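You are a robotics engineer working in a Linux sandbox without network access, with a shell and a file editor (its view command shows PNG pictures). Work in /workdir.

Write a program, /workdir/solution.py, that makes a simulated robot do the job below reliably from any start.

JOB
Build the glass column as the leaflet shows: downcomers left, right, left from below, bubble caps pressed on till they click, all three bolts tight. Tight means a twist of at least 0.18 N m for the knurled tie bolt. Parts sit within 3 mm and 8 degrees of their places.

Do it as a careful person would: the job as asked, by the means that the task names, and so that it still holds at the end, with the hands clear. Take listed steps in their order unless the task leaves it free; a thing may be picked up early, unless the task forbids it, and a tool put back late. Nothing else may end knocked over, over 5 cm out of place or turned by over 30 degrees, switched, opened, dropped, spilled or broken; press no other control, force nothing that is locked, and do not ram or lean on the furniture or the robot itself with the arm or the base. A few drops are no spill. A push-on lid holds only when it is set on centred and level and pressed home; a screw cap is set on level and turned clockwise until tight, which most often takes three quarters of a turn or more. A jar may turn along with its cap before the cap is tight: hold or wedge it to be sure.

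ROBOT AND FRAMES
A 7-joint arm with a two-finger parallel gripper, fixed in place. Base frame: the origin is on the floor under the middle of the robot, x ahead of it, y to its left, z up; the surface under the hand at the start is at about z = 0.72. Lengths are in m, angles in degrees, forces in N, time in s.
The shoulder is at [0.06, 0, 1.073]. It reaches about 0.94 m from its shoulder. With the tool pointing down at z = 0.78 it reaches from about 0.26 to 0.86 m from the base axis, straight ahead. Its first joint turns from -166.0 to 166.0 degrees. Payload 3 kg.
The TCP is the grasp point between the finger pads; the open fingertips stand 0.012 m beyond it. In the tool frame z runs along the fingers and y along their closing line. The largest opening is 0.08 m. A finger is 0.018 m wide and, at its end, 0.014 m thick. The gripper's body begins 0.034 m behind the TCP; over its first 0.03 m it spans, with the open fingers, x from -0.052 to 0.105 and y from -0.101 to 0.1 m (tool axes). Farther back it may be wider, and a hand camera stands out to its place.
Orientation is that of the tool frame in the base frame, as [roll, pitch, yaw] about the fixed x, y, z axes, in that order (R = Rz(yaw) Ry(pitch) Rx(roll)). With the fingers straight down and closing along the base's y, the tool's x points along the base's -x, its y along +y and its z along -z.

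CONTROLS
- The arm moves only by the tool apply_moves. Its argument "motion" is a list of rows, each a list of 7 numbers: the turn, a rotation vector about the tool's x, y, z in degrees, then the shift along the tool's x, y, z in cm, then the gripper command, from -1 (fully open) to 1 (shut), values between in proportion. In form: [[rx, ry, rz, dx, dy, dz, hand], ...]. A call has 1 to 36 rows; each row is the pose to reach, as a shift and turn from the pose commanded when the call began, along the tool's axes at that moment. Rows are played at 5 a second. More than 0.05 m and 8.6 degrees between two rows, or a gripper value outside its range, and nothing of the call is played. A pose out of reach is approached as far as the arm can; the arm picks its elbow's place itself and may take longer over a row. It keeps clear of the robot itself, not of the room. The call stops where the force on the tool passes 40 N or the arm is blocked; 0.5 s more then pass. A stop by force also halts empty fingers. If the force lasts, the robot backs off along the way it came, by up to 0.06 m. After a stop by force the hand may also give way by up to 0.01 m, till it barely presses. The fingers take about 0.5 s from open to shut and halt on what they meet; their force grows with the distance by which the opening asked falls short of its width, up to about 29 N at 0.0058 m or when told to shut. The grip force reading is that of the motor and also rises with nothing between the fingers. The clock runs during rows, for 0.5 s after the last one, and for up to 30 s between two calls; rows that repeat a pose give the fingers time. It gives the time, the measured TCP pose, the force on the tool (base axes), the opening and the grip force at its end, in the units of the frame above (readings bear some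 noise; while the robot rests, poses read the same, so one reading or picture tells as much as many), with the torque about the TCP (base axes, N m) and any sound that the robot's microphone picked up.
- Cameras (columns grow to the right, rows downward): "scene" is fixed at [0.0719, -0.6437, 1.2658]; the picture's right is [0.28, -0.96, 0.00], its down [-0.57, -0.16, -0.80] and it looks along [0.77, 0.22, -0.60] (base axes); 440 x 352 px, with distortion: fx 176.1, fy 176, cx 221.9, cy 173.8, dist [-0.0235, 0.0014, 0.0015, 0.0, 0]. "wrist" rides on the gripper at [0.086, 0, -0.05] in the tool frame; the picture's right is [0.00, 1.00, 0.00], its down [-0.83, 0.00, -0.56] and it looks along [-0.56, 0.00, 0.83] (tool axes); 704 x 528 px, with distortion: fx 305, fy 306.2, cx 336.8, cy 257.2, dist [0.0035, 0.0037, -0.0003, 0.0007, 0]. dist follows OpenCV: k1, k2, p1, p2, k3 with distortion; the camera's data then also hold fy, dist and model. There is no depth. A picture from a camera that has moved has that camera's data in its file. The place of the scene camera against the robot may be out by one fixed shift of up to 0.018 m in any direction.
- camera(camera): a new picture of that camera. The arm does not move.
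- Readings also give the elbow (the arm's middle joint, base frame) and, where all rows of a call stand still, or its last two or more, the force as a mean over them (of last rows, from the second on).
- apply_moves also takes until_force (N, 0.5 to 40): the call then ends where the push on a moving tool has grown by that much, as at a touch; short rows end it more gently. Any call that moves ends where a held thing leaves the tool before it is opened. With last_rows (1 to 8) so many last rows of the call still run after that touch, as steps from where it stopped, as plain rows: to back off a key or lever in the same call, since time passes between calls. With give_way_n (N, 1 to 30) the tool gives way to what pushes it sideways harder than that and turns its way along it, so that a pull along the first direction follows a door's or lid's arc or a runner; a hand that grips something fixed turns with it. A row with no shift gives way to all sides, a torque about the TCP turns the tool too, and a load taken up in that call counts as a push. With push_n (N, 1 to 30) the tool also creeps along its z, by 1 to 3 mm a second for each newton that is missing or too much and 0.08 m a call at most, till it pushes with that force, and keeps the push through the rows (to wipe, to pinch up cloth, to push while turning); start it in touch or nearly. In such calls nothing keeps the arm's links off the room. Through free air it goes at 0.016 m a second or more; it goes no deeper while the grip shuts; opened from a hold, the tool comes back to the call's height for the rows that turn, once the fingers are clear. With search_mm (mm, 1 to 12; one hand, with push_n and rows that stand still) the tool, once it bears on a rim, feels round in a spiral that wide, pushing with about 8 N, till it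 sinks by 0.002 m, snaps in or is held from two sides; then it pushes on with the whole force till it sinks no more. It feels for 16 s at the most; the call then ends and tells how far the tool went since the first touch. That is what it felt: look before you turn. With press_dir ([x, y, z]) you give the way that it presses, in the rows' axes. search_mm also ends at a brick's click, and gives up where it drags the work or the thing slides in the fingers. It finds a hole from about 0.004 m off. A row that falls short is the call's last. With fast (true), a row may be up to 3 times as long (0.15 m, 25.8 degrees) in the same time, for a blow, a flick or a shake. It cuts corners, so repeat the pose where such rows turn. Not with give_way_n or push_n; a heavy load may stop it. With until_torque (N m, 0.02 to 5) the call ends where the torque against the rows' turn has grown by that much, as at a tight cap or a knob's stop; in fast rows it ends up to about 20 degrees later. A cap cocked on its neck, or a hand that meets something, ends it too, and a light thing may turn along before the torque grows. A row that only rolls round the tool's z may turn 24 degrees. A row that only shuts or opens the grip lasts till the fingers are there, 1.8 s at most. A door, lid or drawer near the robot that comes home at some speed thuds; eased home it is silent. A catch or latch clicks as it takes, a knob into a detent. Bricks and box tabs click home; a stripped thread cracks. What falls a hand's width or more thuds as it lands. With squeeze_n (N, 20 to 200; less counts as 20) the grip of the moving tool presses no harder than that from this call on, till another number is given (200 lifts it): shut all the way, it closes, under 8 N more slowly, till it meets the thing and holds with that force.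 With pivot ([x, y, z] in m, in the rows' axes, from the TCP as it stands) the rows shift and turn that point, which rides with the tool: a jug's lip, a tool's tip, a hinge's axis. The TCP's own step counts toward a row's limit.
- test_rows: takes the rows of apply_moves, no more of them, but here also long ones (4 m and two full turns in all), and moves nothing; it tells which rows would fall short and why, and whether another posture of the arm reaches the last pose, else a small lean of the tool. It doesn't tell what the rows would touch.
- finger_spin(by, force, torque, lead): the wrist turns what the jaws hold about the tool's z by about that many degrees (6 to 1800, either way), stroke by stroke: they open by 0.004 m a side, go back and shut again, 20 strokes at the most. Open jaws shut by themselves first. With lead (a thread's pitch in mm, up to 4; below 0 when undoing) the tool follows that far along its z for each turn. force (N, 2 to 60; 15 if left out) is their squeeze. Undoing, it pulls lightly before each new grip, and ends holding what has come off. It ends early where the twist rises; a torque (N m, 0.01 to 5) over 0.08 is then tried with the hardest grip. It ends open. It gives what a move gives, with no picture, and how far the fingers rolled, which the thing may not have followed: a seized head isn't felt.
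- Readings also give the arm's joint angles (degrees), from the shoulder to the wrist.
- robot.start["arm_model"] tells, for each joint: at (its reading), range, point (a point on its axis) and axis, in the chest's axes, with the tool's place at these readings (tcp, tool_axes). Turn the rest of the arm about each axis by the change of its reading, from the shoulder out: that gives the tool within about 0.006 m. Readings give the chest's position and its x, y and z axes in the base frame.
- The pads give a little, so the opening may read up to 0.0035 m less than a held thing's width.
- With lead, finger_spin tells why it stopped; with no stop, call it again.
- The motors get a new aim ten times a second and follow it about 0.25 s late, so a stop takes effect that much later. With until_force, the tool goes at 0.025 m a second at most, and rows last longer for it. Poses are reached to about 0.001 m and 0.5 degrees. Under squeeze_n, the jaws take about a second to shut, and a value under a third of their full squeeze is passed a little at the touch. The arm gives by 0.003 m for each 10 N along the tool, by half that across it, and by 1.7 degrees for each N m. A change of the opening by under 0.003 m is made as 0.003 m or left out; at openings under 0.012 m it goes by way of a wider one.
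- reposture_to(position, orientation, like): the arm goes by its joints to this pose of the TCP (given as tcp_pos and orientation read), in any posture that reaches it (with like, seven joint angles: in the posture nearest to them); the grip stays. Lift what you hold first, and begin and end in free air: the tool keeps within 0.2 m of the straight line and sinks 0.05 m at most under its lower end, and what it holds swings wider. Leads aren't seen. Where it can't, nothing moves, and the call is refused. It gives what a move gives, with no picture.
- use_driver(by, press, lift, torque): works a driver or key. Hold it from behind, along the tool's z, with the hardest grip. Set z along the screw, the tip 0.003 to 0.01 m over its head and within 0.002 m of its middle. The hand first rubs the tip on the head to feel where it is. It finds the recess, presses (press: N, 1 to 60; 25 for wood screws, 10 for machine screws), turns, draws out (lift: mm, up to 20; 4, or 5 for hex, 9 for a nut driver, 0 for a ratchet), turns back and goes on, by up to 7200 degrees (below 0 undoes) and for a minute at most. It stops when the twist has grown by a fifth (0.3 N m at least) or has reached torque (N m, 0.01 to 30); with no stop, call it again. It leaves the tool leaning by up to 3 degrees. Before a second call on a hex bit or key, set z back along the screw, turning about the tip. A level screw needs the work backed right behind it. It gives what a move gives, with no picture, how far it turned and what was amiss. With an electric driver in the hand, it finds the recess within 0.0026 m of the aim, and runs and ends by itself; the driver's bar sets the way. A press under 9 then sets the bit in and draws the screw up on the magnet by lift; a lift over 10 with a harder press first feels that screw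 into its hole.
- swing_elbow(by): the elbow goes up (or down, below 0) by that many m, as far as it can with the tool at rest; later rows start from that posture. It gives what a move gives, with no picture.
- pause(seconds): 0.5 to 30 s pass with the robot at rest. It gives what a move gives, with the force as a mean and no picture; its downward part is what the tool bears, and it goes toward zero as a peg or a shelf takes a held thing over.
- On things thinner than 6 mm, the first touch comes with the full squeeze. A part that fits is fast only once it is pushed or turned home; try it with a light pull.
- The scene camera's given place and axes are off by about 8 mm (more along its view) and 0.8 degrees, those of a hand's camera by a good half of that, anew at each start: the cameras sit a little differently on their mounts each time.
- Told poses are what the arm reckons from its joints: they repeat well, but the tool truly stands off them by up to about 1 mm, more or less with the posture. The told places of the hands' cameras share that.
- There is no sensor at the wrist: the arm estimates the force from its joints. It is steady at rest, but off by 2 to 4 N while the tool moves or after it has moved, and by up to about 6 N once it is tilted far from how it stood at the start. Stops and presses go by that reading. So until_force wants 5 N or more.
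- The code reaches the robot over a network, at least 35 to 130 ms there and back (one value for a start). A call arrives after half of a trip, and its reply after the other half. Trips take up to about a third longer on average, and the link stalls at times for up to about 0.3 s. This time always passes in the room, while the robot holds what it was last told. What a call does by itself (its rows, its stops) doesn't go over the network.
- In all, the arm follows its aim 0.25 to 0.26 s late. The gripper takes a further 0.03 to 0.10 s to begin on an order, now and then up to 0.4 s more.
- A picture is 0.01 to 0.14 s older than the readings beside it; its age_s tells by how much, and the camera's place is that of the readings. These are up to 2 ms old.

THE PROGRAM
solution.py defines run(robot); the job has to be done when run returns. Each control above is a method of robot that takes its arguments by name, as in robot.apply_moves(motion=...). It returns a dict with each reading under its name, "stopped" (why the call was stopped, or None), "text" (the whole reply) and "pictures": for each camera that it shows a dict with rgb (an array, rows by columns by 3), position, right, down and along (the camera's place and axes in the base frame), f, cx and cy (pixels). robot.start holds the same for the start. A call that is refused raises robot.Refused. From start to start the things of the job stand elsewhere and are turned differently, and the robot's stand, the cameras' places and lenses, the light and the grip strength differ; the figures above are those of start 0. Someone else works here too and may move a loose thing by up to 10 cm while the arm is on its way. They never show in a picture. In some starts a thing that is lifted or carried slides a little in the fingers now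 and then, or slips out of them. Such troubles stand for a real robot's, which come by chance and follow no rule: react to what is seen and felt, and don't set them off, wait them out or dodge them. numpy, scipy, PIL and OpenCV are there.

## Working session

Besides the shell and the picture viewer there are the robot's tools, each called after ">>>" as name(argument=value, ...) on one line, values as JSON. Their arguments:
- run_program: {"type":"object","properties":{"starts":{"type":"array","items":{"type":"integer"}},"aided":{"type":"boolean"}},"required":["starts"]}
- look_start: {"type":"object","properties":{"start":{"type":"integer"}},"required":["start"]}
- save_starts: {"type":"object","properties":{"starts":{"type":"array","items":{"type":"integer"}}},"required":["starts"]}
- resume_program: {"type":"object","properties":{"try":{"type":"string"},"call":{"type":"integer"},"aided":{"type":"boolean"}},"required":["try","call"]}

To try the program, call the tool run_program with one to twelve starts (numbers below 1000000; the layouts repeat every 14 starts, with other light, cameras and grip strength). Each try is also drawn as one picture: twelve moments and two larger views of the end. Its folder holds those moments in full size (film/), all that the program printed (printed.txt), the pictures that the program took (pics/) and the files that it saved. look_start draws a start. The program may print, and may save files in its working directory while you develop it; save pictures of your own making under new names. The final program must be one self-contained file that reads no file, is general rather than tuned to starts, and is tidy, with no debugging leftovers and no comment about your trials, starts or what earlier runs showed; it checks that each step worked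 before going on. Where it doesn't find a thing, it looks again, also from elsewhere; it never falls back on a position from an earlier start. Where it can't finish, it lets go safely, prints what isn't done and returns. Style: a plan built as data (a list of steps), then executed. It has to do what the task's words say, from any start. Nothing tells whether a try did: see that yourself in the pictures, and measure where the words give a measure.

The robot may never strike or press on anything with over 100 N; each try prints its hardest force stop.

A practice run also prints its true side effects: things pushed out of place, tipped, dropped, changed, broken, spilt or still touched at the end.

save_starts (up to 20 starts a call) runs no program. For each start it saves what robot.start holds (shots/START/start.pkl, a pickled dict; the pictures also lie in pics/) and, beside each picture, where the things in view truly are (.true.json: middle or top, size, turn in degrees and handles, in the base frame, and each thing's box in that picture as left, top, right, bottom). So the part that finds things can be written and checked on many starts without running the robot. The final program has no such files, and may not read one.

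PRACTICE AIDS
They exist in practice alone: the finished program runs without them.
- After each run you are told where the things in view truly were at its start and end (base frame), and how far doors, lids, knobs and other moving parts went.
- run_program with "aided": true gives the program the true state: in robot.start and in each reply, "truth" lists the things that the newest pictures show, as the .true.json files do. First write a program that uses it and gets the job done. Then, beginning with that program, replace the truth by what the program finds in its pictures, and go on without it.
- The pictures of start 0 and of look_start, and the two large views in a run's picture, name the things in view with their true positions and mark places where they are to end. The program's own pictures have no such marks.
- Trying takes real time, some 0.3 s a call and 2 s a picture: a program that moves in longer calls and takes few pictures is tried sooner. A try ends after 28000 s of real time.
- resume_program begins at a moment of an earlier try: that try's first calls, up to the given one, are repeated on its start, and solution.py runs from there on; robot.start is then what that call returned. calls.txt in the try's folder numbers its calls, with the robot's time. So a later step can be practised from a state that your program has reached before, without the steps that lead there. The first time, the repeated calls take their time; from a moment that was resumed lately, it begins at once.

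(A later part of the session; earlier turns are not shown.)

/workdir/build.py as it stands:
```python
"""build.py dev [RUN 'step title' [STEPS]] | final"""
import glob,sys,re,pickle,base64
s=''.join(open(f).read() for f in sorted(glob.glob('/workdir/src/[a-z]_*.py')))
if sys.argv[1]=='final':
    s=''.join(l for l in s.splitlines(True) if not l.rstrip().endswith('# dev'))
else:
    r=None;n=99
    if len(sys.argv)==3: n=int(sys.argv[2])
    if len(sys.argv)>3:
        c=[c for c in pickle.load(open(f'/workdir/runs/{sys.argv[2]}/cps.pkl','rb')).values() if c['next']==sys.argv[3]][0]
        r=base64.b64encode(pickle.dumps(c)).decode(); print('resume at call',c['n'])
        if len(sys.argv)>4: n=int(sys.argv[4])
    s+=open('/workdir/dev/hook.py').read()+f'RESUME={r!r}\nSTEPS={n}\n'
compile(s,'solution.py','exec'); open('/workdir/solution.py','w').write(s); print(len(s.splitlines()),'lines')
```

```bash
cd /workdir; cat src/g_job.py; cat dev/hook.py
```

```text
# ---------------------------------------------------------------- the job

STOCK = {FLANGE: 1, PLATE: 3, BOLT: 3, GLASS: 4, THERMOMETER: 1, DOWNCOMER: 3, CAP: 3}
COLUMN = Shape("column", drums=[(0, 65, 16, 186), (0, 14, 186, 196)])
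CALIBRATION_VIEWS = [  # (x, y, z) from the foot, heading, lean
    ((0.02, 0, 0.1), 0, 0), ((0, -0.02, 0.1), -80, 0), ((0, 0.02, 0.1), 90, 0), ((0, 0.02, 0.1), 90, -25)]
SURVEY_VIEWS = ([((0.04, y, 0.25), 160, -15) for y in (0.0, -0.28, 0.3)]
                + [((-0.04, y, 0.24), 0, -15) for y in (0.36, 0.18, 0.0, -0.16, -0.32)]
                + [((0.07, y, 0.28), 0, 0) for y in (-0.33, -0.2)])
PITCH = 0.001
FREE_TURN, FULL_TURN = 2080, 2180  # degrees that a bolt turns with its knob clear of the flange, and in all
TWIST = 0.24  # N m
NUDGES = [(0, 0), (0, 0), (1.3, 0), (-1.3, 0)]  # mm along the tool's x and y


@dataclass(frozen=True)
class Seat:
    """Where a part belongs: on which other, where on that (mm), how far it goes in (mm), how it is turned."""
    name: str
    shape: Shape
    on: str
    offset: tuple
    depth: float
    yaw: float = 0.0


class Builder:
    def __init__(self, robot):
        self.arm, self.board = Arm(robot), None
        self.built, self.loose, self.held, self.turned = {}, [], None, Counter()

    # ---- looking

    def things(self, but=None):
        return [thing for thing in [*self.built.values(), *self.loose] if thing is not but]

    def room(self, but=None):
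        return Room(self.arm, self.board, self.things(but))

    def look_from(self, frame, place, heading, lean):
        pose = Pose(np.array(place), attitude(heading, lean)).carried_by(frame)
        while self.arm.stretch(pose) > 0.97:
            pose = pose.shifted(0.01 * unit(level(self.arm.shoulder - pose.at)))
        self.arm.go(pose)
        return self.arm.look()

    def find_board(self):
        arm = self.arm
        foot, height = find_foot(arm.look()), max(arm.aim.at[2], TABLE + 0.33)
        for heading in (0, -40, 40, -75, 75):
            if not foot:
                arm.go(Pose(level(arm.shoulder + 0.45 * toward(heading), height), attitude(heading)))
                foot = find_foot(arm.look())
        if foot:
            arm.go(Pose(level(foot.point(x=-0.05), height), attitude(foot.yaw)))
            arm.raise_elbow()
            overview = self.look_from(foot, (-0.02, 0, 0.2), 0, 0)
            foot = find_foot(overview)
        if not foot:
            raise Trouble("the foot is nowhere to be seen")
        arm.mount, foot = calibrate([overview] + [self.look_from(foot, *view) for view in CALIBRATION_VIEWS], foot)
        trace("mount", arm.mount, foot)  # dev
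        if foot.score < 0.6:
            raise Trouble("the views of the foot don't agree")
        self.board, self.built = Board(foot), {"foot": foot}

    def survey(self):
        """Looks the whole board over and lists the parts that aren't built in yet."""
        self.arm.opening = WIDE
        self.arm.go(self.arm.aim.raised(max(self.board.frame.at[2] + 0.25 - self.arm.aim.at[2], 0)))
        views = [self.look_from(self.board.frame, *view) for view in SURVEY_VIEWS]
        built, self.loose = [replace(thing, shape=plain(FOOT)) if thing.shape is FOOT else thing for thing in self.built.values()], []
        for shape, count in STOCK.items():
            count -= sum(thing.shape is shape for thing in built)
            if count:
                self.loose += find(views, self.board, shape, count, built + self.loose)
        trace("survey", len(self.loose), *self.loose)  # dev

    def bolt_holes(self):
        return [holder.at for holder in self.board.holders_of[BOLT]] + [self.built["foot"].point(x, y, 0.014) for x, y, _ in LOBES * MM]

    def measure(self, views, thing):
        """A thing's pose from close views."""
        others, shape = self.board.holders + self.things(thing), thing.shape
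        fitted = recognise(views, replace(thing, shape=plain(shape)) if shape.period == 360 else thing, others)
        if shape.period == 360:
            fitted = best_turn(views, replace(fitted, shape=shape), 1, others)
        holes = [hole for hole in self.bolt_holes() if shape is BOLT and norm(level(hole - fitted.top)) < 0.008]
        axis = unit(fitted.top - holes[0]) if holes else fitted.axes[:, 2]
        upright = angle_between(axis, UP) < shape.upright
        lean = 0 if upright or holes else 3
        pivot = fitted.point(z=shape.grip[1] * MM)
        fitted = fitted.turned(turn_onto(fitted.axes[:, 2], UP if upright else axis), pivot)
        return locate(views, fitted, [2, 2, 2, lean, lean, 3], pivot=pivot, others=others)

    def examine(self, thing, grasp):
        """Looks closely at a loose thing, ending above the pose to grasp it; returns it as it is now."""
        self.arm.opening = max(open_for(thing.shape), 0.04)
        near = grasp.raised(0.035)
        self.travel(self.room(thing).second_view(near, self.arm.opening))
        views = [self.arm.look()]
        self.arm.go(near)
        seen = self.measure(views + [self.arm.look()], thing)
        trace("examined", seen)  # dev
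        self.loose.remove(thing)
        if seen.score < 0.4:
            self.loose = []
            raise Trouble(f"the {thing.shape.name} is no longer where it was")
        self.loose.append(seen)
        return seen

    # ---- handling

    def travel(self, pose):
        self.arm.go(*self.room().route(self.arm.aim, pose, max(self.arm.opening, self.arm.width), self.held))

    def holds(self):
        return self.held is not None and abs(self.arm.width + 0.001 - self.held.shape.grip[0] * MM) < 0.003

    def take(self, thing, grasp):
        arm = self.arm
        arm.opening = open_for(thing.shape)
        arm.go(*self.room(thing).route(arm.aim, grasp.raised(0.03), arm.width))
        if not arm.feel(grasp, 0.005):
            self.loose = []
            raise Trouble(f"the fingers met something above the {thing.shape.name}")
        self.loose.remove(thing)
        held = thing.seen_from(Pose(arm.pose.at, grasp.axes))
        self.held = replace(held, at=held.at * [1, 0, 1])
        arm.grip(SHUT)
        if not self.holds():
            raise Trouble(f"the fingers did not close on the {thing.shape.name}")
        arm.go(arm.aim.raised(0.05 if thing.shape is BOLT else 0.025), step=0.012)

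    def check_hold(self):
        """Looks at how the part sits in the fingers now, and returns the view."""
        if not self.holds():
            raise Trouble(f"the {self.held.shape.name} has left the fingers")
        view = self.arm.look()
        thing = self.held.carried_by(view.pose)
        kept, *slid = (locate([view], thing.raised(-drop * MM), [0.1, 0.1, 0.3, 0, 0, 0]) for drop in np.arange(0, 10, 1.2))
        slid = max(slid, key=lambda thing: thing.score)
        trace("in hand", kept, slid)  # dev
        if slid.score > kept.score + 0.1:
            self.held = thing.raised(slid.at[2] - thing.at[2]).seen_from(view.pose)
        return view

    def pose_for(self, goal, like):
        """The tool's pose, close to a given one, that brings the held part to a goal."""
        pose = like.turned(turn_onto(self.held.carried_by(like).axes[:, 2], goal.axes[:, 2]), like.at)
        return pose.shifted(goal.at - self.held.carried_by(pose).at)

    def insert(self, goal, like, depth, slack):
        """Lowers the held part by depth into its place, to within slack; where it meets a rim, it tries beside."""
        arm, out = self.arm, goal.axes[:, 2]
        self.travel(self.pose_for(goal, like).shifted(out * (depth + 0.015)))
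        for nudge in NUDGES:
            view = self.check_hold()
            under = self.built["foot"]  # dev
            trace("under", locate([view], under, [2, 2, 0, 0, 0, 2], 3, others=[self.held.carried_by(view.pose)] + self.things(under)))  # dev
            home = self.pose_for(goal.shifted(like.axes @ [*nudge, 0] * MM), like)
            arm.come_down(home.shifted(out * (depth + 0.005)), self.held.at)
            unloaded = arm.force
            trace("lined up", (self.held.carried_by(arm.pose).at - goal.point(z=depth)) * 1000)  # dev
            if depth < 0.03 or (arm.feel(home.shifted(out * (depth - 0.008))) and arm.feel(home.shifted(out * 0.006), 0.02)):
                arm.feel(home.raised(-0.001))
            short = arm.pose.at[2] - home.at[2]
            trace("lowered", (arm.pose.at - home.at) * 1000, arm.force - unloaded)  # dev
            arm.relax(unloaded)
            if short < slack and self.holds():
                return home
            arm.go(home.shifted(out * (depth + 0.015)), step=0.015)
        raise Trouble(f"the {goal.shape.name} does not go into its place")

    def press(self, thing, done):
        """Pushes on top of a thing with the fingertips, harder and harder until done() holds."""
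        arm = self.arm
        room, poses = self.room(), [Pose(thing.top + 0.012 * UP, attitude(angle)) for angle in range(0, 360, 15)]
        start = min(poses, key=lambda pose: room.cost(pose, SHUT) + abs(arm.roll(pose) - arm.roll(arm.aim)) / 500)
        arm.opening = SHUT
        self.travel(start.raised(0.012))
        arm.feel(start.raised(-0.001))
        trace("touched", (arm.pose.at - start.at) * 1000, arm.force, arm.heard)  # dev
        way = -UP - 0.2 * unit(level(start.at - arm.shoulder))  # the arm yields outward as it pushes
        for depth in (0.003, 0.0045, 0.006, 0.0075, 0.009):
            if depth < 0.007 or not done():
                arm.play(arm.between(arm.aim, start.shifted(way * depth), 0.0015))
                trace("pressed", (arm.pose.at - start.at) * 1000, arm.force, arm.heard)  # dev
        arm.go(start.raised(0.002), step=0.004)
        arm.go(start.raised(0.03))

    def release(self):
        shape, self.held = self.held.shape, None
        self.arm.grip(open_for(shape))
        self.arm.go(self.arm.aim.raised(0.035), step=0.015)

    def set_down(self, place, like):
        self.insert(place, like, 0.0, 0.004)
        self.loose.append(self.held.carried_by(self.arm.pose))
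        self.release()

    def pull_nearer(self, glass):
        """Slides a glass that is out of reach nearer, with the shut fingers inside it."""
        start, end = self.room(glass).pull(glass)
        if not start:
            raise Trouble("the hand can't reach the glass")
        self.arm.opening = SHUT
        self.travel(start.raised(0.03))
        if self.arm.feel(start, 0.005) and self.arm.feel(end, 0.01):
            glass.at = glass.at + end.at - start.at
        clear = self.arm.aim.shifted(unit(start.at - end.at) * 0.007)
        self.arm.go(clear, clear.raised(0.04))

    def fetch(self, goal):
        """Takes the handiest part for a goal. Returns the tool's pose to put it there."""
        for _ in range(3):
            if not any(thing.shape is goal.shape for thing in self.loose):
                self.survey()
            things = sorted((thing for thing in self.loose if thing.shape is goal.shape), key=lambda thing: norm(level(thing.at - goal.at)))
            if not things:
                raise Trouble(f"no {goal.shape.name} is to be seen")
            ways = ((thing, self.room(thing).transfer(thing, goal)[1]) for thing in things)
            thing, grasp = next((way for way in ways if way[1]), (things[0], None))
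            if grasp:
                thing = self.examine(thing, grasp)
                cost, grasp, like = self.room(thing).transfer(thing, goal)
                trace("way", cost, grasp, like)  # dev
            if grasp:
                self.take(thing, grasp)
                self.check_hold()
                return like
        self.loose = []
        raise Trouble(f"the hand can't get at the {goal.shape.name}")

    def let_go(self):
        """Frees the hand: a part that it still holds is set down in the open."""
        if self.holds():
            thing = self.held.carried_by(self.arm.aim)
            try:
                self.set_down(self.room().free_places(thing)[0], self.arm.aim)
            except Trouble as trouble:
                print(f"  {trouble}")
        if self.held:
            self.loose = []
            self.release()

    # ---- the steps

    def goal(self, seat):
        foot, under = self.built["foot"], self.built[seat.on]
        at = under.at + yawed(under.yaw) @ seat.offset * MM
        if seat.shape in (GLASS, PLATE, FLANGE):
            astray = level(at - foot.at)
            at = at - unit(astray) * min(norm(astray), 0.0005)
        if seat.shape is BOLT:
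            tip = foot.point(*np.array(seat.offset[:2]) * MM, 0.014)
            return Thing(BOLT, tip, turn_onto(UP, at - tip))
        return Thing(seat.shape, at, yawed(foot.yaw + seat.yaw if seat.shape.period else under.yaw))

    def inspect(self, *things):
        """Looks at things under the hand from two sides and returns them as they are now."""
        self.arm.opening = max(self.arm.opening, 0.04)
        views = [self.arm.look()]
        self.arm.go(self.room().second_view(self.arm.aim, self.arm.opening))
        views.insert(0, self.arm.look())
        return [self.measure(views, thing) for thing in things]

    def fit(self, seat):
        arm, goal = self.arm, self.goal(seat)
        like = self.fetch(goal)
        arm.heard = ""
        self.insert(goal, like, seat.depth * MM, 0.005 if seat.shape in (CAP, DOWNCOMER, THERMOMETER) else 0.0018)
        let_go = self.held.carried_by(arm.pose)
        self.release()
        if seat.shape is CAP:
            self.press(goal, lambda: "snap" in arm.heard or "click" in arm.heard)
            self.built[seat.name] = goal
            return
        seen, = self.inspect(goal)
        trace("placed", seen, (seen.at - goal.at) * 1000, wrap(seen.yaw - goal.yaw))  # dev
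        if seen.score < 0.3:
            self.loose = []
            raise Trouble(f"the {seat.name} is not to be seen in its place")
        if norm(seen.middle - goal.middle) > 0.003 or seen.tilt > 5 or abs(wrap(seen.yaw - goal.yaw, seat.shape.period or 1)) > 5:
            self.loose.append(seen)
            raise Trouble(f"the {seat.name} does not sit as it should")
        self.built[seat.name] = replace(goal, at=level(let_go.at, seen.at[2])) if seat.shape is GLASS else seen

    def stroke(self, name, angle):
        """Turns the fingers clockwise on a bolt's knob. Tells whether they met the twist of a tight bolt."""
        arm, bolt = self.arm, self.built[name]
        knob = bolt.top - UP * PITCH * min(self.turned[name], FULL_TURN) / 360
        start = Pose(knob + 0.002 * UP, attitude(bearing(bolt.at - arm.shoulder) + 45 + angle / 2))
        arm.opening = open_for(BOLT)
        if norm(arm.aim.at - start.at) > 0.005:
            self.travel(start.raised(0.025))
            if not arm.feel(start, 0.005):
                raise Trouble(f"the fingers met something above {name}")
        else:
            arm.play(arm.between(arm.aim, start, turn=23) + [start], fast=True)
        arm.grip(SHUT, squeeze_n=35)
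        if abs(arm.width - 0.025) > 0.003:
            raise Trouble(f"the fingers did not close on {name}")
        end, pace = start.spun(angle).raised(-PITCH * angle / 360), max(angle / 11.5, 8)
        tight = not arm.play(arm.between(arm.aim, end, turn=pace) + [end], fast=True, until_torque=TWIST)
        self.turned[name] += arm.roll(start) - arm.roll(arm.pose)
        trace("stroke", name, self.turned[name], tight, arm.force, arm.heard)  # dev
        if tight and angle < 90:
            arm.play(arm.between(arm.aim, arm.aim.spun(max(arm.roll(arm.aim) - arm.roll(end), 15)), turn=15), fast=True)
        arm.grip(open_for(BOLT))
        return tight

    def run_down(self, name):
        """Screws a bolt in until its knob is just clear of the flange."""
        for _ in range(14):
            if self.turned[name] < FREE_TURN - 20:
                self.stroke(name, min(FREE_TURN - self.turned[name], 262))
        self.arm.go(self.arm.aim.raised(0.035))
        goal = self.built[name].raised(-PITCH * self.turned[name] / 360)
        seen, = self.inspect(goal)
        trace("run down", seen, (seen.top - goal.top) * 1000)  # dev

    def tighten(self, names):
        """Tightens the bolts in turn, a little at a time so that the flange stays level, until the fingers slip on each."""
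        stops = Counter()
        for _ in range(12):
            stops.update(name for name in names if self.stroke(name, 45))
            self.arm.look()  # dev
            trace("round", *[self.built[name] for name in names], self.built["flange"])  # dev
            if all(stops[name] >= 4 for name in names):
                break
        else:
            raise Trouble("the bolts do not get tight")
        flange = self.built["flange"]
        self.travel(replace(self.arm.aim, at=flange.top + 0.035 * UP))
        self.built["flange"], = self.inspect(flange)
        trace("flange", self.built["flange"])  # dev


def make_plan():
    """The leaflet's steps as (what it is, the builder's method, its arguments)."""
    seats, under, offset = [], "foot", (0, 0, 20)
    for tier, side in enumerate((90, -90, 90), 1):
        seats += [Seat(f"glass {tier}", GLASS, under, offset, 5),
                  Seat(f"plate {tier}", PLATE, f"glass {tier}", (0, 0, 29), 5, side),
                  Seat(f"downcomer {tier}", DOWNCOMER, f"plate {tier}", (DOWNCOMER_OFFSET, 0, -8), 16),
                  Seat(f"cap {tier}", CAP, f"plate {tier}", (0, 0, 8), 14)]
        under, offset = f"plate {tier}", (0, 0, 8)
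    bolts = [Seat(f"bolt {k}", BOLT, "flange", (x, y, 10), 156) for k, (x, y, _) in enumerate(LOBES, 1)]
    seats += [Seat("glass 4", GLASS, under, offset, 5), Seat("flange", FLANGE, "glass 4", (0, 0, 29), 5), *bolts]
    thermometer = Seat("thermometer", THERMOMETER, "flange", (0, 0, 17), 19, 123)
    return [("find the foot", Builder.find_board, ()),
            ("find the parts", Builder.survey, ()),
            *[(f"fit {seat.name}", Builder.fit, (seat,)) for seat in seats],
            *[(f"screw {bolt.name} in", Builder.run_down, (bolt.name,)) for bolt in bolts],
            ("tighten the bolts", Builder.tighten, ([bolt.name for bolt in bolts],)),
            ("fit the thermometer", Builder.fit, (thermometer,))]


def attempt(builder, step, tries=5):
    """Does a step, afresh after each trouble. Tells whether it worked."""
    title, method, arguments = step
    for _ in range(tries):
        print(title)
        try:
            method(builder, *arguments)
            return True
        except (Trouble, builder.arm.robot.Refused) as trouble:
            print(f"  {trouble}")
            builder.let_go()
    return False


def run(robot):
    robot = Spy(robot)  # dev
    builder, plan = Builder(robot), make_plan()
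    plan = resumed(builder, plan)  # dev
    while plan and attempt(builder, plan[0]):
        plan.pop(0)
        checkpoint(builder, plan)  # dev
    builder.arm.play(builder.arm.between(builder.arm.aim, builder.arm.aim.raised(0.08)))
    print("not done: " + ", ".join(title for title, _, _ in plan) if plan else "the column is built")


# ================= development aids
import pickle, base64, time
np.set_printoptions(suppress=True,precision=2,linewidth=250)
_K={'stopped','text','time_s','tcp_pos','orientation','wrist_force','moment','width','finger_force','joint angles','elbow','chest position','chest axes','pictures','truth',"joints allow a turn about the tool's z of",'mean force','arm_model','stops so far'}
class Spy:
    def __init__(s,r):
        global SPY; SPY=s; s.r=r; s.Refused=r.Refused; s.log=[]; s.n=0; s.moves=[]; s.off=np.zeros(3); s.cps={}
        s.start=r.start if 'tcp_pos' in r.start else r.pause(seconds=.5); s.n+='tcp_pos' not in r.start
        s.o=s.start; s.truth=r.start.get('truth') or []; s.b=None
    def apply_moves(s,**k):
        s.n+=1; o=s.o=s.r.apply_moves(**k)
        s.moves.append((s.n,k,{a:b for a,b in o.items() if a not in('pictures','truth','text')}))
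        x={a:b for a,b in o.items() if a not in _K and not a.startswith('stopped in')}
        if (o['stopped'] and 'asked' not in o['stopped']) or (x and x!={'heard':'snap'}): print('   ! call',s.n,o['stopped'],x,o['tcp_pos'],o['wrist_force'],o['width'])
        return o
    def camera(s,**k):
        s.n+=1; o=s.r.camera(**k); s.truth=o.get('truth') or []; h=s.b and s.b.held
        s.log.append(dict(name='%d'%s.n,n=s.n,pic={a:b for a,b in o['pictures']['wrist'].items() if a!='rgb'},truth=s.truth,o={a:b for a,b in s.o.items() if a not in('pictures','truth')},mount=s.b and s.b.arm.mount,lens=s.b.arm.lens,held=h and _pack(h),off=s.off))
        pickle.dump(s.log,open('log.pkl','wb')); return o
    def __getattr__(s,n):
        def f(**k):
            s.n+=1; o=s.o=getattr(s.r,n)(**k); print('    .',s.n,'0s',n,k,o.get('joint angles'),o.get('elbow'),{a:b for a,b in o.items() if a not in _K}); return o
        return f
def _fmt(x):
    if isinstance(x,Thing):
        t='%s%s s%d t%.1f'%(x.shape.name[:4],(x.at*1000).round(1).tolist(),x.score*100,x.tilt)
        c=x.middle+(x.axes[:,0]*{'flange':.013,'foot':.005}.get(x.shape.name,0))-SPY.off
        T=[q for q in SPY.truth if x.shape.name in q['name']]
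        if T:
            q=min(T,key=lambda q:norm(c-q['centre'])); t+=' err%s T%d'%(((c-q['centre'])*1000).round(1).tolist(),q['tilt'])
            if x.shape.period or x.shape is BOLT: t+=' y%.0f/%.0f'%(x.yaw,q['yaw'])
        return t.replace(', ',',')+';'
    if isinstance(x,Pose): return 'h%.0f l%.0f'%(wrap(bearing(x.axes[:,1])-90),np.degrees(np.arcsin(-x.axes[2,0])))
    return '%.2f'%x if isinstance(x,float) else str(x)
def trace(*a):
    if a[0]=='mount':
        SPY.off=min((a[2].at-level(p,.732) for p in [[.64,.11]]+[yawed(-45)@[.64,y,0] for y in(.16,.11,.01)]),key=norm); a+=(SPY.off*1000,)
    if SPY.log: SPY.log[-1]['name']+=' '+a[0]
    print('    .',SPY.n,'%.0fs'%SPY.o['time_s'],*map(_fmt,a))
def _pack(t): return (t.shape.name,t.at,t.axes,t.score)
def _unpack(p): return Thing(globals()[p[0].upper()],*p[1:])
def checkpoint(b,plan):
    extra={k:v for k,v in vars(b).items() if k not in('arm','board','built','loose','held')}
    SPY.cps[SPY.n]=dict(n=SPY.n,left=len(plan),next=plan and plan[0][0],mount=b.arm.mount,lens=b.arm.lens,off=SPY.off,opening=b.arm.opening,board=_pack(b.board.frame),built={k:_pack(t) for k,t in b.built.items()},loose=[_pack(t) for t in b.loose],extra=extra)
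    pickle.dump(SPY.cps,open('cps.pkl','wb')); pickle.dump(SPY.moves,open('moves.pkl','wb')); pickle.dump(SPY.log,open('log.pkl','wb'))
def resumed(b,plan):
    SPY.b=b
    if RESUME:
        c=pickle.loads(base64.b64decode(RESUME)); SPY.n+=c['n']; SPY.off=c['off']
        b.arm.mount=c['mount']; b.arm.lens=c['lens']; b.arm.opening=c['opening']; b.board=Board(_unpack(c['board'])); b.built={k:_unpack(t) for k,t in c['built'].items()}; b.loose=[_unpack(t) for t in c['loose']]; vars(b).update(c['extra'])
        plan=plan[-c['left']:]
    return plan[:STEPS]
_run=run
def run(robot):
    import sys,traceback
    out=sys.stdout; sys.stdout=open('trace.txt','w',buffering=1)
    try: _run(robot)
    except Exception: traceback.print_exc(file=sys.stdout)
    finally:
        sys.stdout.close(); sys.stdout=out; pickle.dump(SPY.moves,open('moves.pkl','wb'))
        L=open('trace.txt').read().splitlines()
        print('\n'.join([l[:160] for l in L[:-1] if l.startswith('  ') and not l.startswith('    .')][-12:]+[L[-1][:100]]))
```

```bash
cd /workdir; python build.py dev; cat dev/ed.py dev/tr.py dev/moved.py dev/common.py dev/pc.py; ls runs | tail -5
```

```text
1308 lines
import glob
def sub(f,a,b):
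    f=glob.glob(f'/workdir/src/{f}_*.py')[0] if len(f)==1 else f
    s=open(f).read(); assert s.count(a)==1,(f,s.count(a),a[:60]); open(f,'w').write(s.replace(a,b))
def span(f,a,z,b):
    """replace from a up to (not including) z"""
    f=glob.glob(f'/workdir/src/{f}_*.py')[0] if len(f)==1 else f
    s=open(f).read(); assert s.count(a)==1,(f,s.count(a),a[:60]); i=s.index(a); j=s.index(z,i+1) if z else len(s); open(f,'w').write(s[:i]+b+s[j:])
"""tr.py RUN [from to] [grep]: compact trace"""
import sys,re
a,b=(int(sys.argv[2]),int(sys.argv[3])) if len(sys.argv)>3 else (0,1e9); n=0
for l in open(f'/workdir/runs/{sys.argv[1]}/trace.txt'):
    m=re.match(r' +(?:\.|! call) (\d+)',l)
    if m: n=int(m[1])
    if not a<=n<=b or (len(sys.argv)>4 and not re.search(sys.argv[4],l)): continue
    l=re.sub(r'(\b(?!err)[a-z]{3,4})\[[^\]]*\]',r'\1',l); l=re.sub(r'^ +\. (\d+) \d+s',r'\1',l).replace(' t0.0','').replace(' T0','').replace('err','')
    print(re.sub(' +',' ',l.rstrip())[:230])
"""moved.py RUN...: changes of true poses between pictures, for things not near the hand"""
import sys,pickle,numpy as np
for r in sys.argv[1:]:
    L=pickle.load(open(f'/workdir/runs/{r}/log.pkl','rb')); seen=[]
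    print(r)
    for l in L:
        for t in l['truth']:
            c=np.array(t['centre'])
            if not any(s[0]==t['name'] and np.linalg.norm(s[1]-c)<.004 for s in seen):
                seen.append((t['name'],c))
                if l['n']>32 and c[2]<.762 and np.linalg.norm(c-l['o']['tcp_pos'])>.025: print('  ',l['n'],l['name'],t['name'],t['centre'],t['tilt'])
import glob,pickle,os,sys,json
import numpy as np
for f in sorted(glob.glob('/workdir/src/[a-y]_*.py')): exec(compile(open(f).read(),f,'exec'))
from lg import load
from vis import save
np.set_printoptions(suppress=True,precision=2,linewidth=200)
LENS=np.array([.086,0,-.05])
def mkview(l,m=np.zeros(6)):
    o=l['o']; v=View(l['pic'],LENS if l.get('lens') is None else l['lens'],m,Pose(np.array(o['tcp_pos']),Rotation.from_euler('xyz',o['orientation'],degrees=True).as_matrix()),o['width']); v.tcp,v.tool=v.pose.at,v.pose.axes; v.l=l; return v
def kit_of(s):
    s%=14
    if s in(0,13): return level(yawed(-45)@[.64,.16,0],.732),-45
    if s==2: return level(yawed(-45)@[.64,.11,0],.732),-45
    if s in(6,8,9): return level(yawed(-45)@[.64,.01,0],.732),-45
    return np.array([.64,.11,.732]),0
def startno(r): return int(r.rstrip('/').split('start')[-1])
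def overlay(v,things,size=400,pad=1.25,others=(),label=''):
    uv=[];cu=[]
    for t in things:
        P,T,O,C=outline(t,v,others); uv.append(v.project(t.at+P@t.axes.T)); cu.append(C)
    uv=np.vstack(uv); cu=np.concatenate(cu)
    if len(uv)==0: return np.zeros((size,size,3),np.uint8)
    c=(uv.min(0)+uv.max(0))/2; h=max(22,(uv.max(0)-uv.min(0)).max()/2*pad); s=size/2/h
    M=np.array([[-s,0,size/2+s*c[0]],[0,-s,size/2+s*c[1]]])
    im=cv2.warpAffine(v.picture['rgb'],M,(size,size),flags=cv2.INTER_CUBIC)
    for p,k in zip(uv@M[:,:2].T+M[:,2],cu): cv2.circle(im,(int(p[0]*16),int(p[1]*16)),20,[(0,255,0),(0,80,255),(255,255,0),(255,0,0),(0,255,255)][k],-1,cv2.LINE_AA,4)
    cv2.putText(im,label,(3,14),0,.45,(255,0,255)); return im
def grid(ims,cols):
    ims=ims+[ims[0]*0]*(-len(ims)%cols)
    return np.vstack([np.hstack(ims[i:i+cols]) for i in range(0,len(ims),cols)])
def builder_at(run,title):
    class R: pass
    r=R(); r.start=pickle.load(open('/workdir/shots/0/start.pkl','rb')); b=Builder(r)
    c=[c for c in pickle.load(open(f'/workdir/runs/{run}/cps.pkl','rb')).values() if c['next']==title][0]
    U=lambda p:Thing(globals()[p[0].upper()],*p[1:])
    b.arm.mount=c['mount']; b.arm.lens=c['lens']; b.board=Board(U(c['board'])); b.built={k:U(t) for k,t in c['built'].items()}; b.loose=[U(t) for t in c['loose']]; vars(b).update(c['extra']); return b
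def hl(x,yaw=0): return 'none' if x is None else 'h%.0f l%.0f'%(wrap(bearing(x.axes[:,1])-90-yaw),np.degrees(np.arcsin(-x.axes[2,0])))
"""pc.py RUN size n[:dz_mm:half_px] ... crops around the TCP of the pictures of those calls"""
from common import *
ims=[]; size=int(sys.argv[1])
for a in sys.argv[2:]:
    if 'start' in a: L=load('../runs/'+a,0); continue
    n,dz,h=(list(map(float,a.split(':')))+[30,120])[:3] if ':' in a else (int(a),30,120)
    l=[l for l in L if l['n']<=n][-1]; l['pic']['rgb']=np.ascontiguousarray(cv2.imread(l['file'])[...,::-1]); v=mkview(l,l['mount'])
    c=v.project(v.tcp-UP*dz*MM) if h<260 else np.array([352,264]); s=size/2/h
    M=np.array([[-s,0,size/2+s*c[0]],[0,-s,size/2+s*c[1]]]); im=cv2.warpAffine(v.picture['rgb'],M,(size,size),flags=cv2.INTER_CUBIC)
    if l['held']:
        t=Thing(globals()[l['held'][0].upper()],*l['held'][1:]).carried_by(v.pose)
        for p in v.project(t.at+outline(t,v)[0][::2]@t.axes.T)@M[:,:2].T+M[:,2]: cv2.circle(im,(int(p[0]*16),int(p[1]*16)),14,(0,255,0),-1,cv2.LINE_AA,4)
    cv2.putText(im,l['name'][:24],(3,14),0,.45,(255,0,255)); ims.append(im)
save('/tmp/o.png',grid(ims,min(len(ims),1440//size)))
014_start9
015_start12
016_start12
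017_start12
018_start12
```

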